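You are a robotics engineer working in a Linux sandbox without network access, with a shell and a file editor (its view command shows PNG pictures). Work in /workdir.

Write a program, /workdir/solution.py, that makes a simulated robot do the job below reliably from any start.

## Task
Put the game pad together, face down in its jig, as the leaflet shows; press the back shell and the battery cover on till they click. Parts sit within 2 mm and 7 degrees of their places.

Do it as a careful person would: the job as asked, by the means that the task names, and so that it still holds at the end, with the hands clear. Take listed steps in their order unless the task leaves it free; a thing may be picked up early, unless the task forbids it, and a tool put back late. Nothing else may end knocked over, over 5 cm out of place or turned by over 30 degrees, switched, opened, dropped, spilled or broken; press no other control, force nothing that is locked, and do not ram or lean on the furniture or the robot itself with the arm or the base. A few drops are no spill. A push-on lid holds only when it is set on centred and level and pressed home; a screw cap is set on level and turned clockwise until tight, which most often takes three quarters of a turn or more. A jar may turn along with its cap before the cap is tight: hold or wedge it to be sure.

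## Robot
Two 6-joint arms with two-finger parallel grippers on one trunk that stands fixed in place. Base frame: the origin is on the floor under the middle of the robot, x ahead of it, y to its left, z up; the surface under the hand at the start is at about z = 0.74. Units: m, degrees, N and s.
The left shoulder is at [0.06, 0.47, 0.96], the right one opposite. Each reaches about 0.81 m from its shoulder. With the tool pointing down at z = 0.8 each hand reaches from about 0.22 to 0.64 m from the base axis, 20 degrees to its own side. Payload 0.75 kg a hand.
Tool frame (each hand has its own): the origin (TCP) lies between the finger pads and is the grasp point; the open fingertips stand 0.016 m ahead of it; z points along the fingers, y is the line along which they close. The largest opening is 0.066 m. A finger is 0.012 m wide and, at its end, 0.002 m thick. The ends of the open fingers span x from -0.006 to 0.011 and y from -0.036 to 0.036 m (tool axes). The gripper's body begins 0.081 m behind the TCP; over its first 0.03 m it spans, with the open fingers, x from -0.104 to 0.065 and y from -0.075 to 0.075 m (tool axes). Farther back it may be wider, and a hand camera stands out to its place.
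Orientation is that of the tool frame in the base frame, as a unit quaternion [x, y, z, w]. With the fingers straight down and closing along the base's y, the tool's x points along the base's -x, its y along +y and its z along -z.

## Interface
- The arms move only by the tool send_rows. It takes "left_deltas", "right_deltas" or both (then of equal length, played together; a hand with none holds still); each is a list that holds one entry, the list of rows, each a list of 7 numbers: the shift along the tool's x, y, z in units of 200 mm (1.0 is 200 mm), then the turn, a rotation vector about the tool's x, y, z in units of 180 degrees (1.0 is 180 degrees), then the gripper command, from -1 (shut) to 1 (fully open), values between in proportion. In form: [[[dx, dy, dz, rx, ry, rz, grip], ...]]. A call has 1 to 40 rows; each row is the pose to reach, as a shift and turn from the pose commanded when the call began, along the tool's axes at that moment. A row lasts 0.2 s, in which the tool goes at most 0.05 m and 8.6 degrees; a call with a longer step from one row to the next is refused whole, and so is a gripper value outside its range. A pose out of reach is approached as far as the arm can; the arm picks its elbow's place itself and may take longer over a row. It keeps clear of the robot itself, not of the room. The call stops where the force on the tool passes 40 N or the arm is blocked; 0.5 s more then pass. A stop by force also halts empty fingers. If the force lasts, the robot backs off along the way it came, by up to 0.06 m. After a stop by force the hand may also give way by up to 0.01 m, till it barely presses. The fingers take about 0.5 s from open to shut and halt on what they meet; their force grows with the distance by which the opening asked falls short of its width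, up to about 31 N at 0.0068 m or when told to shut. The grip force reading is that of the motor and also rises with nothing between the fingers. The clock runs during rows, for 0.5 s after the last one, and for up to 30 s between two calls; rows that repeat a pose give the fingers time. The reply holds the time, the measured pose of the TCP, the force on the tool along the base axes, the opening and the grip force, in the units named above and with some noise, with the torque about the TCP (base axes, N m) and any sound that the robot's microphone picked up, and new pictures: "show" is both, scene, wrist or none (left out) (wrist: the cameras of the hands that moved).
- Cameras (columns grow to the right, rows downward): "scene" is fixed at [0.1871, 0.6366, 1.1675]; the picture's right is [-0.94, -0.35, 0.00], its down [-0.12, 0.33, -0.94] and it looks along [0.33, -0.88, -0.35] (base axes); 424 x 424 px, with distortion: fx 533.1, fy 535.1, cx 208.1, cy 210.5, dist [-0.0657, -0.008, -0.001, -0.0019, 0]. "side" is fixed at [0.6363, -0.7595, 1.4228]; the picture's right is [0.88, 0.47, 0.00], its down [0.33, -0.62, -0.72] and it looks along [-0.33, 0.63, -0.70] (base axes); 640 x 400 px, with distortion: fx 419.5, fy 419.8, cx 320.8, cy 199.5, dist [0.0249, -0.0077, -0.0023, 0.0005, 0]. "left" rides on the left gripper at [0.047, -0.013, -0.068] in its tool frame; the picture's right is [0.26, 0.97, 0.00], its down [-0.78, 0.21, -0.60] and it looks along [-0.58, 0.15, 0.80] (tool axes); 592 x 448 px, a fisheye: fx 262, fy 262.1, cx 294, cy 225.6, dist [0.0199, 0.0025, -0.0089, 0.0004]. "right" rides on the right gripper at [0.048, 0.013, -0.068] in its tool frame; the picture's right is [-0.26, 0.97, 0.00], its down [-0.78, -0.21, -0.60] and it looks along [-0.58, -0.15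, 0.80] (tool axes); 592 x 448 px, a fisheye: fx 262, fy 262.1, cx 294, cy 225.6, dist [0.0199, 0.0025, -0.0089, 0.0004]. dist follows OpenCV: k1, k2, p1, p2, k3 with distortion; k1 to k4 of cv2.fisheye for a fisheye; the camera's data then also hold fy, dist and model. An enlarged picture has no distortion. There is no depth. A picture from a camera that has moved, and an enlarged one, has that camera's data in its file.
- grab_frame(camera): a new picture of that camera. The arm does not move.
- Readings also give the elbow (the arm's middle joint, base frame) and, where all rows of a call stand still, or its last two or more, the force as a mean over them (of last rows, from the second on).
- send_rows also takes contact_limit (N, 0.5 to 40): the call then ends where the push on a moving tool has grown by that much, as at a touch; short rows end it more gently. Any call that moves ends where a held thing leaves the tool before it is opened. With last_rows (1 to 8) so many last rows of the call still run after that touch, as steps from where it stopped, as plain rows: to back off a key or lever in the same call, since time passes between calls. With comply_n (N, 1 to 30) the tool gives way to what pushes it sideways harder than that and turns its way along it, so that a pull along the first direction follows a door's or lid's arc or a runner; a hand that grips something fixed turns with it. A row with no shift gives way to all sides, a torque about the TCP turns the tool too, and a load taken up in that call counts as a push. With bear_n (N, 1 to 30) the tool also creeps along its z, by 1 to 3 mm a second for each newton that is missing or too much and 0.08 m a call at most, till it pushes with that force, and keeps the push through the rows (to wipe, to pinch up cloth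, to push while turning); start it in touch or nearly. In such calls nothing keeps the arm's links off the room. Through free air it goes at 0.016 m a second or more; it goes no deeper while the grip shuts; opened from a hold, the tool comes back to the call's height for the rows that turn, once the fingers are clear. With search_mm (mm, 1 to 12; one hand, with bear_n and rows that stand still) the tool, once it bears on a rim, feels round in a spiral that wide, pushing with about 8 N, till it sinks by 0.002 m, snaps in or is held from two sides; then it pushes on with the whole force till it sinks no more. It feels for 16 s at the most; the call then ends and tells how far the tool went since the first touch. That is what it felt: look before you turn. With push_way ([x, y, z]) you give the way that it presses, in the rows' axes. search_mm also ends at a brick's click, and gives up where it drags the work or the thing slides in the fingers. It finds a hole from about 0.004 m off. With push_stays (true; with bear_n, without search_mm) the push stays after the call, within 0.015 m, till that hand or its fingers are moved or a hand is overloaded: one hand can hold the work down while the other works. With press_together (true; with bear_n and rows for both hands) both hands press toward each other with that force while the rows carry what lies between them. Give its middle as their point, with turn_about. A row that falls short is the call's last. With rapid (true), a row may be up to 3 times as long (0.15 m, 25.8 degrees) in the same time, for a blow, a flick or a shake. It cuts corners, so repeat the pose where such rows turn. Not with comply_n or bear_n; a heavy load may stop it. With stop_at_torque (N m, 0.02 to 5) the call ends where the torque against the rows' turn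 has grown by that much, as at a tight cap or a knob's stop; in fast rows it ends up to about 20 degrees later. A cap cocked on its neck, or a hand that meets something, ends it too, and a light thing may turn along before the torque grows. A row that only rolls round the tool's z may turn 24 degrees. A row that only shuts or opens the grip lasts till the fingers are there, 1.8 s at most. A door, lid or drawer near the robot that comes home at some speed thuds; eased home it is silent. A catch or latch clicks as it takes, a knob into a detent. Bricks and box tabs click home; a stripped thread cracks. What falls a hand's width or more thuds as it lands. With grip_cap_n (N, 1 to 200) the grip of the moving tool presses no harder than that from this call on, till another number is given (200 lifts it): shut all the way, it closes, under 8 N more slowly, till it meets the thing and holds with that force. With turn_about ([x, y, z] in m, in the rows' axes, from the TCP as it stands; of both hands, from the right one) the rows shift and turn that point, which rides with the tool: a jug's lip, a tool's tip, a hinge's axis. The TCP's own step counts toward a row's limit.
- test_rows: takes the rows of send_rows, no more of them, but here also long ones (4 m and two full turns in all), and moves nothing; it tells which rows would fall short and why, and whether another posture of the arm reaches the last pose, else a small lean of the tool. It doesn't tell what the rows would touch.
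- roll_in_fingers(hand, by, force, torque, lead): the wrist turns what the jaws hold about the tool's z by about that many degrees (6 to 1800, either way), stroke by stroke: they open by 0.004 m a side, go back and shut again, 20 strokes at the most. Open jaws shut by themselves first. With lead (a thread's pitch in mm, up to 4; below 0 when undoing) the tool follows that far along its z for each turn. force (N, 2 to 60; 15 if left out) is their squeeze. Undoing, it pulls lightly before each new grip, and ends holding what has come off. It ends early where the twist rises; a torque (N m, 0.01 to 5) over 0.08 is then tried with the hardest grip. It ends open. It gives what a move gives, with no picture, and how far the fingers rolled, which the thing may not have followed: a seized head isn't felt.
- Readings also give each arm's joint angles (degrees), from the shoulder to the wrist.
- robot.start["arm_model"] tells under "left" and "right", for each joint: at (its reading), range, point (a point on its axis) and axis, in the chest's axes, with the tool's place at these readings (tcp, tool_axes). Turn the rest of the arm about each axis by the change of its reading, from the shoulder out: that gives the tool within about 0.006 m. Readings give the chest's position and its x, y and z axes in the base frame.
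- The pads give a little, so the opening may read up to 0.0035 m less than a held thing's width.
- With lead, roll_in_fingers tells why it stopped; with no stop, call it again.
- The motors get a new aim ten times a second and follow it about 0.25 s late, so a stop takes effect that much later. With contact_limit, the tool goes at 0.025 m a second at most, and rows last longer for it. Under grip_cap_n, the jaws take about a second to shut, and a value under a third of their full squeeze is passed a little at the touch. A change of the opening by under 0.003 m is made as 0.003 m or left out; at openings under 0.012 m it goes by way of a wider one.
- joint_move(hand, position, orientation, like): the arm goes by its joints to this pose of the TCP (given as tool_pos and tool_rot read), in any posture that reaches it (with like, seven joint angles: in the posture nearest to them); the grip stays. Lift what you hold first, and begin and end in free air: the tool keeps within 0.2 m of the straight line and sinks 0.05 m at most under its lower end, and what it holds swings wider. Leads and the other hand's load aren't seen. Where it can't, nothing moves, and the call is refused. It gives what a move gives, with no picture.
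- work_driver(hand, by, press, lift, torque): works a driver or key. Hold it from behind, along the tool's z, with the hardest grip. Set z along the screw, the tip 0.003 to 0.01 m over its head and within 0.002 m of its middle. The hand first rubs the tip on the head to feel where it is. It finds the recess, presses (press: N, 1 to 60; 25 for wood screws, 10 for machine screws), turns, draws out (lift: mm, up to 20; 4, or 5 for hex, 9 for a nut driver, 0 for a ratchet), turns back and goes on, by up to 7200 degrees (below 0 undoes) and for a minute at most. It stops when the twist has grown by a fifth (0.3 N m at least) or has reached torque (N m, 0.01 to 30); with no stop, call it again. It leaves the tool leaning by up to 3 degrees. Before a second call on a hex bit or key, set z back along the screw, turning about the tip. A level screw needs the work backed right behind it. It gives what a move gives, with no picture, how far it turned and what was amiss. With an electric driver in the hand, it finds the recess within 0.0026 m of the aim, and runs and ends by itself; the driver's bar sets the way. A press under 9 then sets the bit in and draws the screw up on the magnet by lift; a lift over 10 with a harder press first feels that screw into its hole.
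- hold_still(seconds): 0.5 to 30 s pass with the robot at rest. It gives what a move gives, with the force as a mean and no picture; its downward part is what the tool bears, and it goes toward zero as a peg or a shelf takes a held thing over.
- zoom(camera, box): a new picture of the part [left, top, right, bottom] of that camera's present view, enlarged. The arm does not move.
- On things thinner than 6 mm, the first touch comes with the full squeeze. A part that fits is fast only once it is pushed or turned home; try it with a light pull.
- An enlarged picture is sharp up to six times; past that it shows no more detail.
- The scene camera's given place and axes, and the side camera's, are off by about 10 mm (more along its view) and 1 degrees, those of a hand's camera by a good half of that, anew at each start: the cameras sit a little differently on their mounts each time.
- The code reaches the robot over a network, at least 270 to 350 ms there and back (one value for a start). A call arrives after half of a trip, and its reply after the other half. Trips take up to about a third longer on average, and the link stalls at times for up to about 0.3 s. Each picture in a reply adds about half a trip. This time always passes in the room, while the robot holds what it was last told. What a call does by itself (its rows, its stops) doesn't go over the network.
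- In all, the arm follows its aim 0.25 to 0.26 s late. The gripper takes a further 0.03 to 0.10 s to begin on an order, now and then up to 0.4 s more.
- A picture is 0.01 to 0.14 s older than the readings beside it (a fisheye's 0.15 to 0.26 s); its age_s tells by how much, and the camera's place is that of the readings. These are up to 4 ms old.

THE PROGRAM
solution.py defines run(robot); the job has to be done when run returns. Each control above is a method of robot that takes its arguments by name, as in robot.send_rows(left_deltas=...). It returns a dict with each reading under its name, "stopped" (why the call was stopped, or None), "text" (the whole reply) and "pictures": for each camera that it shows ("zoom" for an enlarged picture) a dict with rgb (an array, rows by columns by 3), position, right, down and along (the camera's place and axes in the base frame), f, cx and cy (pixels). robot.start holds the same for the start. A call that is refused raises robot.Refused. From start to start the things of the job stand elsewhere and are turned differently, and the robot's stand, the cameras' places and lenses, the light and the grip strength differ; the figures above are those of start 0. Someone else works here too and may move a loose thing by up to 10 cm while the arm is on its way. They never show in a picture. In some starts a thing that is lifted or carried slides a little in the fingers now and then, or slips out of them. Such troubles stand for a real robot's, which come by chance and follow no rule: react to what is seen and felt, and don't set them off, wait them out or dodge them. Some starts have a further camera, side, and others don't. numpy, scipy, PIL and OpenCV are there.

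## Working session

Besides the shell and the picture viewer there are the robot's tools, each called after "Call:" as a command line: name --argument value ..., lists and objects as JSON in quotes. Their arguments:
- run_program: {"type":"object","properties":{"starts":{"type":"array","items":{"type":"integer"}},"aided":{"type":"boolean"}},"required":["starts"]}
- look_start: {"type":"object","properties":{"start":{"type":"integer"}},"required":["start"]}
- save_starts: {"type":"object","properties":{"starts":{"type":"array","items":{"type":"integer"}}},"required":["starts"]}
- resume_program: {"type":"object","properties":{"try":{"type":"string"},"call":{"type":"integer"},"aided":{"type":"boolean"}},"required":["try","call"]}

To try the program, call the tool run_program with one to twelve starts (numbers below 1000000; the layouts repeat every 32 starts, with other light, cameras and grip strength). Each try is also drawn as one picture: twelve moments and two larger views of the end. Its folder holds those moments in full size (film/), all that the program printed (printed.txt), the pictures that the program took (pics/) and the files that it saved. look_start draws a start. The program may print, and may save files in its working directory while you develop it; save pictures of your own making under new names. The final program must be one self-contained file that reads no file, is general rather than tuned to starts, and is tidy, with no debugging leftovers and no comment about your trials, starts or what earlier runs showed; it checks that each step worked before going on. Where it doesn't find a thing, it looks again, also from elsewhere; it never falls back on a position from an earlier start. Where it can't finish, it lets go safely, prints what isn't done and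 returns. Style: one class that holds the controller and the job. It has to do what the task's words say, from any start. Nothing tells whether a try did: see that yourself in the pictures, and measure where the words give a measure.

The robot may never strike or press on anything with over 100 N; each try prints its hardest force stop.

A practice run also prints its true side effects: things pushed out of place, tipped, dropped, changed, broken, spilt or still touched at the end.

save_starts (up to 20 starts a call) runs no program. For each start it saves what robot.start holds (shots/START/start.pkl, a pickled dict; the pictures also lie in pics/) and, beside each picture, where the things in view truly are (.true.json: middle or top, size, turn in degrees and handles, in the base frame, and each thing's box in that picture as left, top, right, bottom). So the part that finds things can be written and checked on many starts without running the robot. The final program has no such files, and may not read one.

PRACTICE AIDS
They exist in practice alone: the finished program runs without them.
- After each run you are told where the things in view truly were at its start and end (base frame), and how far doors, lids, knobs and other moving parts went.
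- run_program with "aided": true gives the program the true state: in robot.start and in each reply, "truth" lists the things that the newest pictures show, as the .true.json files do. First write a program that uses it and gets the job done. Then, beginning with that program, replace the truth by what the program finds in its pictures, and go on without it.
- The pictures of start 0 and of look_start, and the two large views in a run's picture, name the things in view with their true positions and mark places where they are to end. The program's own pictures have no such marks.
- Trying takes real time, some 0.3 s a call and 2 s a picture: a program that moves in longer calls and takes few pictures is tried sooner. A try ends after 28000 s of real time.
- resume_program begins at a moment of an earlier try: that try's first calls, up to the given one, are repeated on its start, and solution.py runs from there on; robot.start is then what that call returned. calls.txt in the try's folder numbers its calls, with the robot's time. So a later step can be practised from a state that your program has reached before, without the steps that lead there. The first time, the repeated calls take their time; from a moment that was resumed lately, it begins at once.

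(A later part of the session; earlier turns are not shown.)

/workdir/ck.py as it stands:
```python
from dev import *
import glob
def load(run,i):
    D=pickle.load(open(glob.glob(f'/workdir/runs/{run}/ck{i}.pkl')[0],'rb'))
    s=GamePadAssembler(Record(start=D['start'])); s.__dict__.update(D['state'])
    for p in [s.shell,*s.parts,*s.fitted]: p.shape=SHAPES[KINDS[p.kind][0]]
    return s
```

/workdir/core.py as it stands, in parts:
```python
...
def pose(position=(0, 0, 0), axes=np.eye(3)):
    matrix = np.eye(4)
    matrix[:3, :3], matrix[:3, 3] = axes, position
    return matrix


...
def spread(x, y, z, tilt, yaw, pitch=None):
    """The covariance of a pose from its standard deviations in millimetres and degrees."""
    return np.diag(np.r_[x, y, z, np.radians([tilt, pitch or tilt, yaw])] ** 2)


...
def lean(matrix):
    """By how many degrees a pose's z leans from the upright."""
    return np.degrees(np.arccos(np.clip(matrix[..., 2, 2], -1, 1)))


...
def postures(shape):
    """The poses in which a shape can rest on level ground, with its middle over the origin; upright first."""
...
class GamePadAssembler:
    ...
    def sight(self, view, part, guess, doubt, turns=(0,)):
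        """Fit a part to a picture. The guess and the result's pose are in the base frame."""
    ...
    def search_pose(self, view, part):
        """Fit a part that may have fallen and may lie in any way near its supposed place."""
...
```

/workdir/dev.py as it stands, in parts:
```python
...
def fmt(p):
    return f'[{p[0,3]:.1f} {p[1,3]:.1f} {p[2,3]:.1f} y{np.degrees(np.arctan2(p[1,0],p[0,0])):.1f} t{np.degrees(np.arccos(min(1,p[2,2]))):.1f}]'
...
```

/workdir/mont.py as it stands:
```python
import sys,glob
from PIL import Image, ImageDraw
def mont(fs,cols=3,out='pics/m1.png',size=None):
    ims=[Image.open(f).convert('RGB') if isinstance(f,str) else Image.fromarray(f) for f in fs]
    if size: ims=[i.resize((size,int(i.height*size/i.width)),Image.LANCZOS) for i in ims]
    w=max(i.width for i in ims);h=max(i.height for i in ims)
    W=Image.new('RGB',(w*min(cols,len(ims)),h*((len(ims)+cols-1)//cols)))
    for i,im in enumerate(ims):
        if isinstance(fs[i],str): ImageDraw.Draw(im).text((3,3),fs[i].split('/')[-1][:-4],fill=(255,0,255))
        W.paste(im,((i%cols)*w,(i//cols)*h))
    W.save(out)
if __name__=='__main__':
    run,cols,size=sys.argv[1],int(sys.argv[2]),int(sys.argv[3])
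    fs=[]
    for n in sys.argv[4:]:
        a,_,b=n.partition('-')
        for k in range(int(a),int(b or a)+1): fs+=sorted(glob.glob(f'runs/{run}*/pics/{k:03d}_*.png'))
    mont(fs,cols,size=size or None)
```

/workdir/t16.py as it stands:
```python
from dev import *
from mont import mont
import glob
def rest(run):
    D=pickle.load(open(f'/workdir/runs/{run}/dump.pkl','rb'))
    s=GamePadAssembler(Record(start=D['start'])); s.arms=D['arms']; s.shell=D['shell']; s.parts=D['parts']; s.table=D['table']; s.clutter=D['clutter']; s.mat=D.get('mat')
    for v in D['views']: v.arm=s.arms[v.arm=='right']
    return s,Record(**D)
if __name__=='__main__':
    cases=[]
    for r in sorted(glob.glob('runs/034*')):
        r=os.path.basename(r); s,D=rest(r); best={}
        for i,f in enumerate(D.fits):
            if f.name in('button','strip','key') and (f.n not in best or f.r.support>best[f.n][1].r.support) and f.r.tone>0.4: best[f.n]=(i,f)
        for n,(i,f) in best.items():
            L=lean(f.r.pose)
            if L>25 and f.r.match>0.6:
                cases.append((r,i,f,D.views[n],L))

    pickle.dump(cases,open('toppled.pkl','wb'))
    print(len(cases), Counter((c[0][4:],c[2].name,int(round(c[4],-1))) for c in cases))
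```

```bash
cd /workdir && python -c "
from mont import mont
r='runs/041_start176/f/'
mont([r+f'{i:03d}.jpg' for i in (213,218,222,242,243,249,261,268,276,283,284,287)],4,size=400)"; sed -n '/===== 11 /,$p' runs/041_start176/log.txt | grep -v "stops so far" | awk '$1>1310 && $1<1345' | cut -c1-150 | head -20
```

```text
1310.2   mv r [529. -51. 789.] err [-2.63 -1.66 -6.54] [-0.18  0.87  0.12] F [2.8, 2.1, -1.0] rch 522
1312.1   mv r [528. -54. 813.] err [-2.61 -2.14 -6.42] [-0.2   0.7   0.27] F [1.7, 1.7, 0.0] rch 536
1312.1 PRESS right 22
1312.1 fit285 v143 back shell m0.93 t1.00 d [ 0.01 -0.06 -0.04] [-0.01 -0.11  0.08]
1312.1 fit286 v143 cover m0.76 t0.95 d [-0.51  0.2   0.05] [-1.25 -0.69  0.  ]
1312.1 fit287 v143 cover m0.81 t0.97 d [-0.58  0.41  0.54] [0.74 0.02 0.44]
1312.1 SEATING True [-0.8   0.84  0.63  1.23  0.51  0.23]
1315.5   mv r [529. -53. 797.] err [ -3.8   -2.65 -11.48] [-0.29  1.43 -0.01] F [4.6, 3.8, -2.3] rch 536
1318.1   cr 4 [-1.95 -0.1  -4.04] [-0.43  0.52 -0.04] 
1320.2   cr 4 [-0.51 -0.09 -3.22] [-0.16  0.2   0.04] 
1322.3   cr 4 [-1.29 -0.51 -3.12] [-0.26  0.47  0.16] 
1324.4   cr 4 [-1.09  0.44 -2.38] [-0.37  0.22 -0.1 ] 
1326.3   cr 4 [-1.15 -0.64 -2.34] [-0.18  0.44  0.15] 
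1328.1   cr 4 [-1.   -1.15 -1.74] [-0.06  0.52  0.07] 
1332.2 BEAR 25 [-1.8, -3.4, 30.7] [3.36, 2.0, 17.58] [529.96 -51.89 777.4 ] aim [ 1.99  4.04 29.02]
1335.2   mv r [530. -52. 790.] err [ 0.12  0.21 -0.77] [-0.02 -0.11 -0.07] F [6.2, 5.5, -0.4] rch 523
1337.1   mv r [529. -53. 814.] err [-0.33 -0.93  0.17] [-0.03  0.17 -0.09] F [-10.0, -7.5, -0.3] rch 537
1337.1 PRESS right 25
1337.1 fit288 v144 back shell m0.91 t0.97 d [ 0.26 -0.14  0.06] [-0.01 -0.15  0.12]
1337.1 fit289 v144 cover m0.81 t0.63 d [-0.69  0.61  0.52] [-0.35 -0.72  0.31]
```

View /workdir/pics/m1.png

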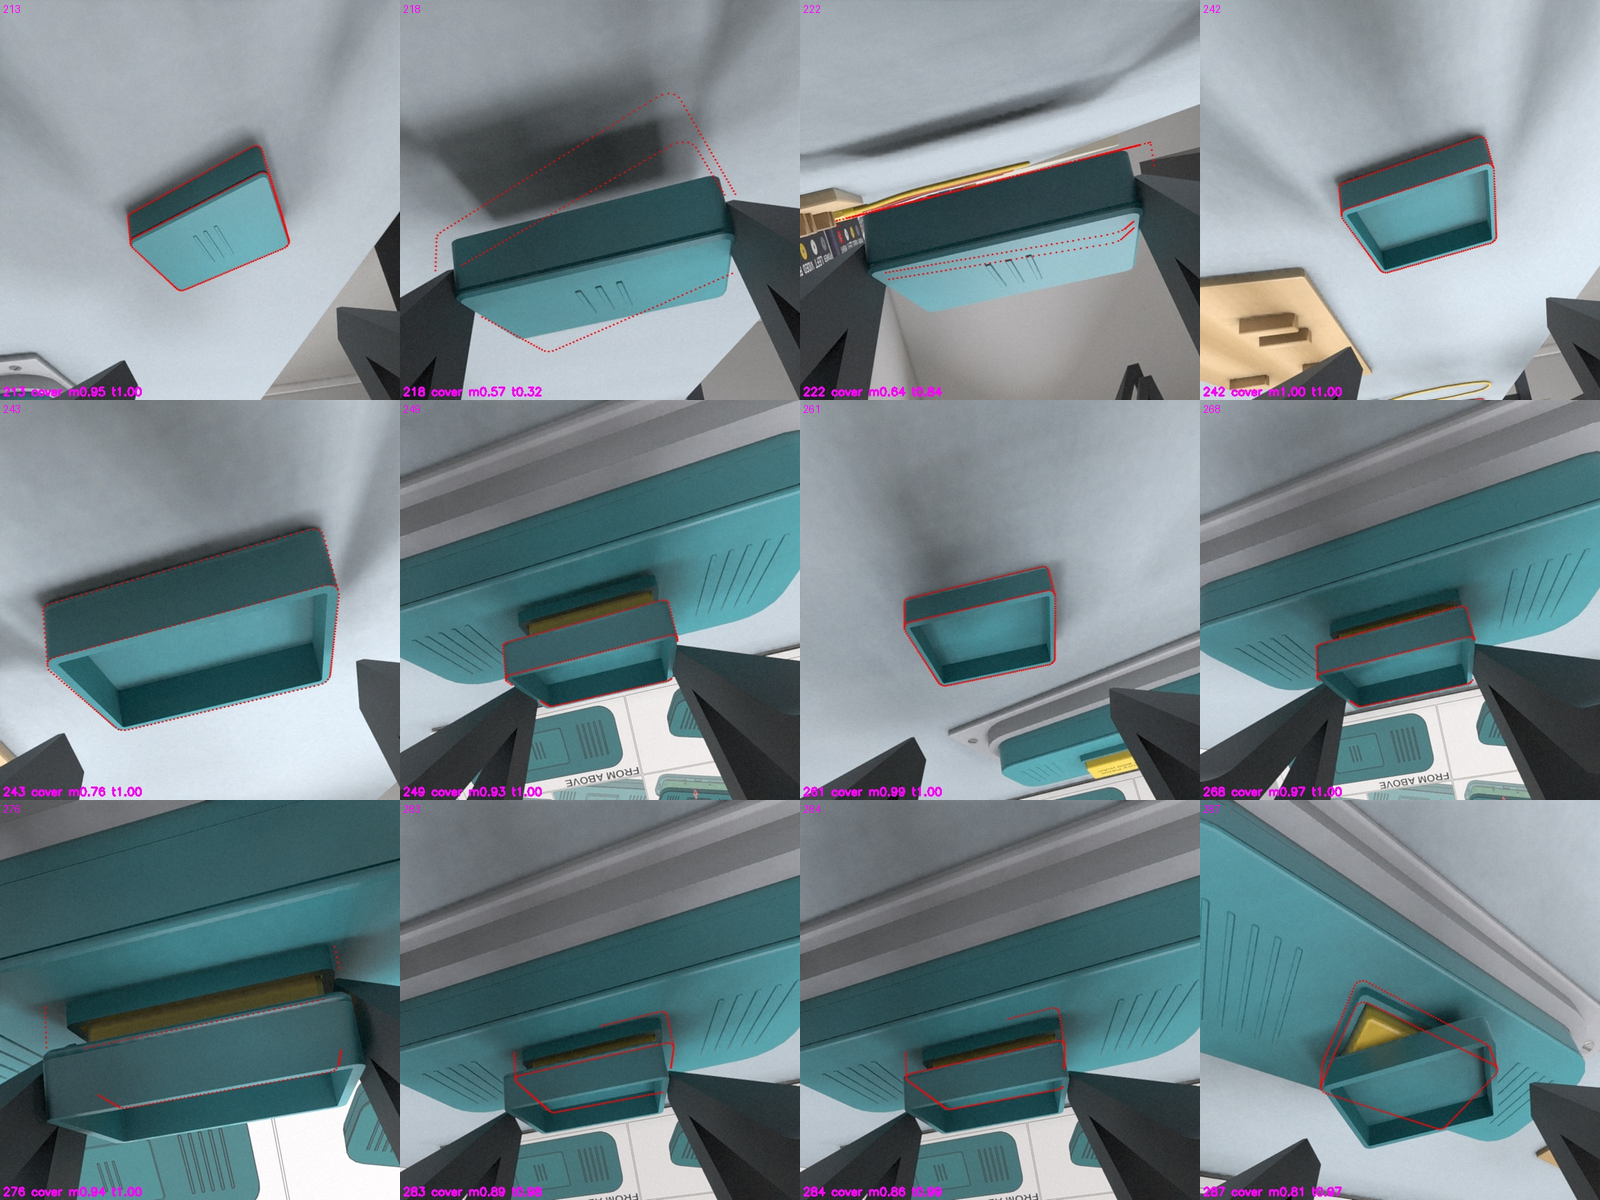

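```bash
cd /workdir && cat > t48.py <<'E'
from t16 import *
from ck import load
import time
for r in ['041_start176','041_start162','041_start165','041_start166','041_start167','041_start168','041_start169','041_start171','037_start16','037_start17','037_start18','037_start19','037_start20','037_start21','037_start48','037_start49']:
    S,D=rest(r); s=load(r,11); part=[p for p in s.parts if p.kind=='cover']
    if not part: continue
    part=part[0]; seen=set(); out=[]
    for f in D.fits:
        if f.name!='cover' or f.n in seen or abs(f.cov[0,0]-16)>1e-6 or f.r.match<0.8: continue
        seen.add(f.n); v=D.views[f.n]; v.rgb=v.lens['rgb'].astype(np.float32); part.pose=f.camera@f.r.pose
        if part.pose[2,3]>750 or lean(part.pose)>20: continue
        v.arm.errors=S.arms[v.arm.name=='right'].errors
        up=s.sight(v,part,part.pose,spread(1.5,1.5,1,0.4,2)); P=postures(part.shape)[-1]
        dn=s.sight(v,part,part.pose@P,spread(1.5,1.5,1,0.4,2))
        o=s.search_pose(v,part)
        out.append(f'v{f.n} up m{up.match:.2f} s{up.support:.0f} | dn m{dn.match:.2f} s{dn.support:.0f} t{dn.tone:.2f}| sp lean{lean(o.pose):.0f} s{o.support:.0f}')
        del v.rgb
    print(r,*out,sep='\n   ')
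E
python t48.py
```

```text
041_start176
041_start162
041_start165
041_start166
041_start167
041_start168
041_start169
041_start171
037_start16
037_start17
037_start18
037_start19
037_start20
037_start21
037_start48
037_start49
```

```bash
cd /workdir && cat ck.py && python - <<'E'
from t16 import *
S,D=rest('041_start176')
for f in D.fits[240:244]: print(f.name,f.n,f.cov[0,0],f.r.match,fmt(f.r.pose),fmt(f.camera@f.r.pose))
E
```

```text
from dev import *
import glob
def load(run,i):
    D=pickle.load(open(glob.glob(f'/workdir/runs/{run}/ck{i}.pkl')[0],'rb'))
    s=GamePadAssembler(Record(start=D['start'])); s.__dict__.update(D['state'])
    for p in [s.shell,*s.parts,*s.fitted]: p.shape=SHAPES[KINDS[p.kind][0]]
    return s
cover 120 16.09705796383599 0.4114942528735632 [410.2 20.0 752.9 y-150.1 t179.9] [880.7 624.0 666.2 y-84.6 t70.3]
cover 120 16.09705796383599 0.3700440528634361 [409.9 20.0 753.3 y-59.8 t179.7] [881.1 623.9 666.1 y133.2 t69.9]
cover 122 16.0 0.9961977186311787 [400.7 87.1 742.8 y7.3 t0.7] [39.9 768.8 794.6 y173.9 t104.1]
cover 123 2.25 0.7566539923954373 [400.9 86.7 743.2 y7.4 t1.3] [42.1 771.3 748.6 y173.7 t104.1]
```

```bash
cd /workdir && sed -i 's/part.pose=f.camera@f.r.pose/part.pose=f.r.pose/' t48.py && python t48.py
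```

```text
041_start176
   v116 up m0.96 s274 | dn m0.68 s175 t1.00| sp lean0 s276
   v122 up m1.00 s261 | dn m0.94 s398 t1.00| sp lean180 s410
   v131 up m1.00 s263 | dn m0.95 s411 t1.00| sp lean180 s410
   v133 up m1.00 s263 | dn m0.94 s393 t1.00| sp lean180 s400
   v135 up m1.00 s263 | dn m0.92 s382 t1.00| sp lean180 s378
   v155 up m0.96 s51 | dn m0.80 s75 t1.00| sp lean140 s290
   v184 up m0.84 s41 | dn m0.41 s-25 t1.00| sp lean143 s292
041_start162
   v136 up m1.00 s296 | dn m0.79 s266 t1.00| sp lean0 s295
   v140 up m1.00 s298 | dn m0.75 s215 t1.00| sp lean0 s300
041_start165
   v121 up m0.94 s264 | dn m0.79 s279 t1.00| sp lean0 s259
   v125 up m0.99 s295 | dn m0.84 s329 t1.00| sp lean0 s295
041_start166
   v121 up m1.00 s299 | dn m0.85 s312 t1.00| sp lean0 s299
   v125 up m1.00 s297 | dn m0.83 s328 t1.00| sp lean0 s299
041_start167
   v121 up m1.00 s297 | dn m0.62 s107 t1.00| sp lean0 s299
   v125 up m1.00 s297 | dn m0.73 s226 t1.00| sp lean0 s295
041_start168
   v126 up m0.98 s288 | dn m0.58 s77 t1.00| sp lean0 s292
   v130 up m0.99 s295 | dn m0.70 s199 t1.00| sp lean0 s296
041_start169
   v123 up m1.00 s300 | dn m0.61 s109 t1.00| sp lean1 s299
   v127 up m1.00 s299 | dn m0.57 s64 t1.00| sp lean0 s299
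041_start171
   v129 up m1.00 s300 | dn m0.66 s155 t1.00| sp lean0 s300
   v133 up m0.97 s282 | dn m0.63 s115 t1.00| sp lean0 s290
037_start16
   v112 up m0.99 s260 | dn m0.58 s69 t1.00| sp lean0 s264
037_start17
   v128 up m1.00 s299 | dn m0.68 s172 t1.00| sp lean0 s299
037_start18
   v102 up m1.00 s263 | dn m0.75 s223 t1.00| sp lean0 s264
037_start19
   v104 up m1.00 s297 | dn m0.57 s63 t1.00| sp lean0 s297
037_start20
   v113 up m0.99 s260 | dn m0.76 s230 t1.00| sp lean0 s260
037_start21
   v104 up m1.00 s299 | dn m0.84 s297 t1.00| sp lean180 s299
037_start48
   v109 up m1.00 s262 | dn m0.60 s91 t1.00| sp lean0 s262
037_start49
   v114 up m1.00 s299 | dn m0.71 s206 t1.00| sp lean0 s299
```

```bash
cd /workdir && grep -B6 -A6 "TEXT short" runs/041_start171/log.txt | cut -c1-260; sed -n '/===== 0 /,/===== 1 /p' runs/041_start162/log.txt | grep -vE "stops so far| cr | mv |front shell m" | cut -c1-150 | head -70
```

```text
1096.7 fit331 v131 cover m0.52 t0.49 d [ 1.93  0.26 -2.41] [ 1.49 -7.36  0.17]
1096.7 fit332 v131 cover m0.59 t0.85 d [0.27 0.59 0.92] [ 2.63 -7.16 -0.26]
1096.7 fit333 v131 cover m0.84 t0.92 d [ 0.43 -0.07  2.72] [-0.82  2.65 -0.44]
1096.7 fit334 v131 cover m0.58 t0.20 d [-0.08 -0.1   0.06] [0.14 0.62 0.21]
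1096.7 HELD True 34.0 chg [-2.04  0.14 -1.59  0.16 27.25  0.54] [143.4 -125.0 15.5 y15.7 t27.4]
1096.7 PICK_UP True
1111.5 TEXT short ["right hand out of reach, approached as far as the arm can: row 25 (row 25: the arm would meet the robot's body; short by 0.007 m and 0.0 degrees)"]
1118.5   mv r [ 386. -137.  755.] err [-0.11  3.61  3.4 ] [-0.3  0.4  0.6] F [-3.3, -8.9, 4.1] rch 441
1118.5 fit335 v132 cover m0.82 t0.90 d [ 0.34 -0.08 -0.18] [-0.01 -0.1   0.03]
1118.5 fit336 v132 cover m0.84 t0.93 d [-2.51 -0.38  0.97] [ 0.   -0.08  0.49]
1118.5 fit337 v132 cover m0.57 t0.93 d [-0.06 -0.48 -2.85] [-1.55 -6.19 -0.28]
1118.5 fit338 v132 cover m0.54 t0.90 d [-1.44 -0.42 -2.78] [2.88 2.38 2.06]
1118.5 fit339 v132 cover m0.86 t0.94 d [-0.94 -0.04  2.14] [-0.02 -0.1   0.86]
 135.7 ===== 0 direction key call 57
 135.7 PLAN direction key [342.5 -74.7 740.9 y-45.0 t0.0] right c3.3 w31 l7.3 tilt25 off [-2.  2.] 
 149.7 fit21 v24 key m0.86 t0.99 d [-0.49  1.11 -0.32] [-0.3  -0.13  3.96]
 149.7 fit22 v24 key m0.87 t0.99 d [-0.01  0.01 -0.01] [-0.15 -0.11 -0.  ]
 149.7 fit23 v24 key m0.91 t0.98 d [-0.39  0.97 -0.14] [-0.86 -0.54  2.14]
 149.7 fit24 v24 key m0.91 t0.99 d [-0.01  0.03 -0.02] [-0.05 -0.07 -0.03]
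 149.7 fit25 v24 key m0.92 t0.99 d [ 0.96  0.38 -0.11] [-0.67  0.99  3.85]
 149.7 fit26 v24 key m0.91 t0.99 d [ 0.01  0.02 -0.02] [ 0.02  0.02 -0.25]
 149.7 fit27 v24 key m0.91 t0.99 d [ 0.42 -1.02 -0.2 ] [0.87 0.6  3.93]
 149.7 fit28 v24 key m0.92 t0.99 d [0.   0.01 0.01] [0.04 0.05 0.01]
 149.7 fit29 v24 key m0.89 t0.99 d [-1.   -0.41 -0.17] [ 0.58 -0.91  3.92]
 149.7 fit30 v24 key m0.92 t0.99 d [ 0.02 -0.    0.01] [-0.01 -0.05 -0.26]
 149.7 fit31 v24 key m0.50 t0.80 d [2.02 0.52 0.35] [-0.4  -7.57  2.19]
 149.7 fit32 v24 key m0.51 t0.77 d [-0.16 -0.    0.01] [ 0.03 -0.07  0.  ]
 149.7 fit33 v24 key m0.55 t0.78 d [-0.65  0.04  0.36] [ 0.04  8.61 -1.67]
 149.7 fit34 v24 key m0.53 t0.79 d [-0.03 -0.04  0.01] [ 0.03 -0.04  0.11]
 149.7 fit35 v24 key m0.73 t0.95 d [-4.32  0.35  4.2 ] [ 0.72 -7.93  2.03]
 149.7 fit36 v24 key m0.73 t0.97 d [-0.14 -0.08  0.11] [ 0.09 -0.08 -0.03]
 149.7 fit37 v24 key m0.65 t0.89 d [2.52 0.9  2.88] [ 0.17  9.71 -2.32]
 149.7 fit38 v24 key m0.59 t0.89 d [-0.09  0.15 -0.06] [ 0.    0.05 -0.12]
 149.7 fit39 v24 key m0.75 t0.96 d [ 2.98  0.85 -0.09] [-1.61 -0.85  4.27]
 149.7 fit40 v24 key m0.77 t0.95 d [ 0.12  0.08 -0.  ] [-0.08  0.01  0.  ]
 149.7 fit41 v24 key m0.79 t0.96 d [-0.92  3.02 -0.2 ] [ 0.77 -1.67  4.24]
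 149.7 fit42 v24 key m0.77 t0.95 d [-0.06  0.06  0.05] [-0.01 -0.06  0.03]
 149.7 fit43 v24 key m0.77 t0.96 d [-3.03 -0.92 -0.15] [1.75 0.87 4.19]
 149.7 fit44 v24 key m0.77 t0.95 d [-0.1  -0.06  0.09] [0.08 0.01 0.07]
 149.7 fit45 v24 key m0.78 t0.95 d [ 0.95 -3.02 -0.26] [-0.59  1.75  4.31]
 149.7 fit46 v24 key m0.77 t0.95 d [ 0.03 -0.05  0.05] [0.   0.09 0.05]
 149.7 SEARCH_POSE True [342.9 -73.7 740.7 y139.0 t1.1] 0.92 237
 149.7 EXAMINE True [342.9 -73.7 740.7 y139.0 t1.1]
 149.7 PLAN direction key [342.9 -73.7 740.7 y139.0 t1.1] right c3.2 w31 l7.3 tilt25 off [ 2. -2.] 
 159.6 fit47 v25 key m0.91 t0.91 d [-0.13  0.23 -0.13] [-0.71 -0.47 -0.28]
 159.6 fit48 v25 key m0.94 t0.91 d [ 0.04 -0.06 -0.04] [-0.12 -0.08 -0.03]
 164.3 SET_GRIP 0 -> 29.7 22.4
 166.6 fit49 v26 key m0.82 t0.89 d [ 0.19 -0.32  0.13] [-0.57 -0.13  0.11]
 166.6 fit50 v26 key m0.80 t0.89 d [-0.68  0.54  2.83] [-0.64 -0.13  0.09]
 166.6 fit51 v26 key m0.64 t0.95 d [-0.21  0.29  0.08] [0.14 0.29 1.51]
 166.6 fit52 v26 key m0.54 t0.74 d [ 0.51 -0.56 -1.02] [ 0.09 -1.22 -0.51]
 166.6 fit53 v26 key m0.74 t0.88 d [-1.27  1.09  5.19] [-1.81 -0.83 -0.18]
 166.6 fit54 v26 key m0.70 t0.92 d [-1.15  0.89 -1.14] [-2.08 -1.7   0.23]
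 166.6 fit55 v26 key m0.51 t0.60 d [ 0.86 -1.25 -2.17] [-3.94 -2.59  1.47]
 166.6 HELD True 29.7 chg [-0.32 -0.04 -0.02  0.24 -0.5  -0.23] [28.6 -132.6 15.0 y-131.7 t0.7]
 166.6 PICK_UP True
 166.6 BEST_SEAT [-42.0 0.0 7.5 y180.0 t0.0]
 173.2 fit56 v27 key m0.91 t0.45 d [ 0.25 -0.39 -0.61] [-0.47 -0.32  1.04]
 173.2 HELD True 29.5 chg [-0.09 -0.04  0.69 -0.33 -0.56 -0.99] [-42.8 -0.3 23.3 y-178.9 t0.4]
 180.2 PROBE 4 [-0.01  0.7   2.7 ] [-0.28 -0.36 -0.02] 
 182.1 fit58 v28 key m0.92 t0.43 d [-0.16  0.23  0.2 ] [ 0.14  0.11 -0.06]
 182.1 HELD True 29.5 chg [ 0.15  0.04 -0.28  0.    0.17  0.06] [-41.6 0.9 23.4 y-179.9 t0.2]
 199.1 PROBE 4 [1.05 1.48 2.69] [ 0.03 -0.47  0.03] stir2.5 [-0.01  0.92]
 200.9 fit60 v29 key m0.90 t0.45 d [ 0.1  -0.17 -0.15] [0.07 0.06 0.68]
 200.9 HELD True 29.5 chg [-0.13 -0.02  0.22 -0.28  0.1  -0.62] [-42.6 1.0 23.5 y-179.2 t0.1]
 214.3 PROBE 4 [0.4  0.38 2.65] [-0.07  0.28  0.03] stir4 [0.72 1.95]
 216.1 fit62 v30 key m0.93 t0.42 d [0.1  0.19 0.34] [-0.06 -0.84  1.26]
 216.1 HELD True 29.5 chg [ 0.02  0.16 -0.4  -1.03 -0.62 -0.92] [-40.8 -0.4 20.9 y-178.8 t0.5]
 227.7 PROBE 4 [0.23 1.07 2.92] [-0.66 -0.94  0.25] stir4 [1.   2.22]
 229.6 fit64 v31 key m0.87 t0.42 d [-0.16  0.16  0.23] [0.18 0.52 0.21]
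 229.6 fit65 v31 key m0.85 t0.39 d [ 0.3  -0.45 -0.45] [ 0.22 -2.    0.09]
 229.6 fit66 v31 key m0.84 t0.66 d [-0.13  0.44  0.21] [-0.19  0.1   1.21]
 229.6 fit67 v31 key m0.70 t0.42 d [-0.49  1.   -0.79] [3.72 2.45 1.07]
 229.6 fit68 v31 key m0.84 t0.43 d [ 0.15 -0.08 -0.11] [-0.03 -0.54  0.04]
 229.6 fit69 v31 key m0.80 t0.79 d [ 0.29 -0.41 -0.08] [-0.23 -0.32  0.96]
 229.6 fit70 v31 key m0.71 t0.15 d [ 0.22 -0.08 -0.28] [-0.24 -0.55 -0.2 ]
 229.6 HELD True 29.5 chg [ 0.06  0.03 -0.25  0.16  0.48 -0.3 ] [-41.7 0.7 22.1 y-179.7 t0.5]
 245.5 PROBE 4 [ 1.1  -0.7   2.79] [0.22 0.43 0.1 ] stir4 [1.16 2.96]
 247.5 fit72 v32 key m0.96 t0.44 d [ 0.22 -0.44 -0.12] [-0.5  -0.47  1.36]
 247.5 HELD True 29.5 chg [-0.3  -0.08  0.23 -0.57 -0.68 -1.24] [-43.1 0.3 23.4 y-178.7 t0.7]
 264.4 PROBE 4 [-0.15  0.29  2.84] [ 0.32  0.2  -0.  ] stir4 [1.93 2.47]
 266.3 fit74 v33 key m0.89 t0.43 d [ 0.13 -0.06  0.24] [-0.52 -0.47 -0.17]
 266.3 HELD True 29.5 chg [-0.12  0.05 -0.24  0.05 -0.7   0.16] [-42.9 -0.2 22.3 y179.6 t0.6]
```

```bash
cd /workdir && sed -n '/===== 0 /,/===== 1 /p' runs/041_start162/log.txt | grep -vE "stops so far| cr | mv |fit[0-9]" | cut -c1-150 | tail -24; grep "front shell m" runs/041_start162/log.txt | awk '$1>170 && $1<400' | cut -c1-120 | head -12; python -c "
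from mont import mont
r='runs/041_start162/f/'
mont([r+f'{i:03d}.jpg' for i in (48,49,56,58,59,72)],3,size=500)"
```

```text
 281.4 PROBE 4 [-0.01 -0.29  2.83] [ 0.65 -0.31 -0.15] stir4 [1.82 2.68]
 283.3 HELD True 29.4 chg [-0.    0.07 -0.33 -0.73  0.38 -0.59] [-42.4 -0.1 22.8 y-179.2 t0.7]
 295.1 PROBE 4 [ 0.98 -0.88  2.69] [-0.25  0.5   0.34] stir4 [1.82 2.48]
 297.0 HELD True 29.4 chg [ 0.01  0.16 -0.44 -0.06 -0.43 -0.74] [-42.0 1.0 21.7 y-179.4 t0.6]
 308.5 PROBE 4 [-1.13 -0.43  3.03] [-0.11  0.21  0.04] stir4 [2.5  1.86]
 310.4 HELD True 29.4 chg [-0.1  -0.08  0.1  -0.24 -0.17 -1.11] [-42.9 1.7 22.8 y-178.8 t0.4]
 325.9 PROBE 4 [-0.2   0.43  2.84] [-0.28  0.15  0.27] stir4 [1.71 1.56]
 327.8 INSERT False
 333.4 HELD True 29.4 chg [-0.14  0.12 -0.31 -0.97 -1.02 -3.95] [15.5 -106.1 11.1 y-176.7 t1.4]
 341.8 LAY_DOWN
 341.8 PLAN direction key [370.0 -60.0 740.9 y90.0 t0.0] right c3.5 w31 l7.3 tilt25 off [ 2. -2.] 
 345.0 SEARCH_POSE True [369.8 -58.5 740.4 y-179.7 t0.4] 0.93 243
 345.0 EXAMINE True [369.8 -58.5 740.3 y90.6 t0.1]
 345.0 PLAN direction key [369.8 -58.5 740.3 y90.6 t0.1] right c3.5 w31 l7.3 tilt25 off [ 2. -2.] 
 363.0 SET_GRIP 0 -> 29.7 22.1
 365.3 HELD True 29.7 chg [ 0.01 -0.   -0.06  0.01 -0.43 -0.71] [14.6 -106.5 14.1 y-179.4 t0.6]
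 365.3 PICK_UP True
 365.3 BEST_SEAT [-42.0 0.0 7.5 y180.0 t0.0]
 370.4 HELD True 29.7 chg [ 0.09  0.02 -0.19 -0.47 -0.07 -0.31] [-39.5 -2.1 20.5 y-179.7 t0.6]
 377.5 PROBE 4 [0.21 0.27 1.71] [-0.55 -0.48 -0.07] 
 380.0 HELD True 29.7 chg [-0.01 -0.    0.09  0.39  0.06 -0.05] [-41.7 0.2 8.9 y-179.8 t0.6]
 380.0 INSERT True
 385.1 SEATING True [-0.13  0.25 -0.12 -0.14  0.47  0.03]
 385.1 ===== 1 start strip call 145
 173.2 fit57 v27 front shell m0.94 t0.95 d [-0.06  0.59  0.04] [ 0.02 -0.03 -0.04]
 182.1 fit59 v28 front shell m0.92 t0.90 d [-0.07  0.55  0.14] [ 0.03 -0.04 -0.01]
 200.9 fit61 v29 front shell m0.91 t0.99 d [ 0.02  0.43 -0.2 ] [-0.   -0.03 -0.01]
 216.1 fit63 v30 front shell m0.85 t0.95 d [-0.05  0.48 -0.11] [ 0.01 -0.09  0.01]
 229.6 fit71 v31 front shell m0.89 t0.93 d [-0.01  0.4   0.  ] [ 0.02 -0.05  0.01]
 247.5 fit73 v32 front shell m0.86 t0.97 d [0.06 0.6  0.01] [ 0.04 -0.11 -0.04]
 266.3 fit75 v33 front shell m0.87 t0.89 d [-0.    0.56  0.06] [ 0.06 -0.1   0.01]
 283.3 fit77 v34 front shell m0.88 t0.89 d [0.06 0.47 0.03] [ 0.02 -0.09 -0.04]
 297.0 fit79 v35 front shell m0.85 t0.95 d [-0.09  0.46  0.14] [-0.01 -0.07 -0.04]
 310.4 fit81 v36 front shell m0.89 t0.93 d [-0.16  0.34  0.  ] [ 0.04 -0.05  0.04]
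 370.4 fit125 v41 front shell m0.88 t0.90 d [ 0.4   0.07 -0.56] [-0.01 -0.14  0.03]
 385.1 fit127 v43 front shell m0.92 t0.56 d [-0.13  0.56 -0.04] [0.03 0.07 0.  ]
```

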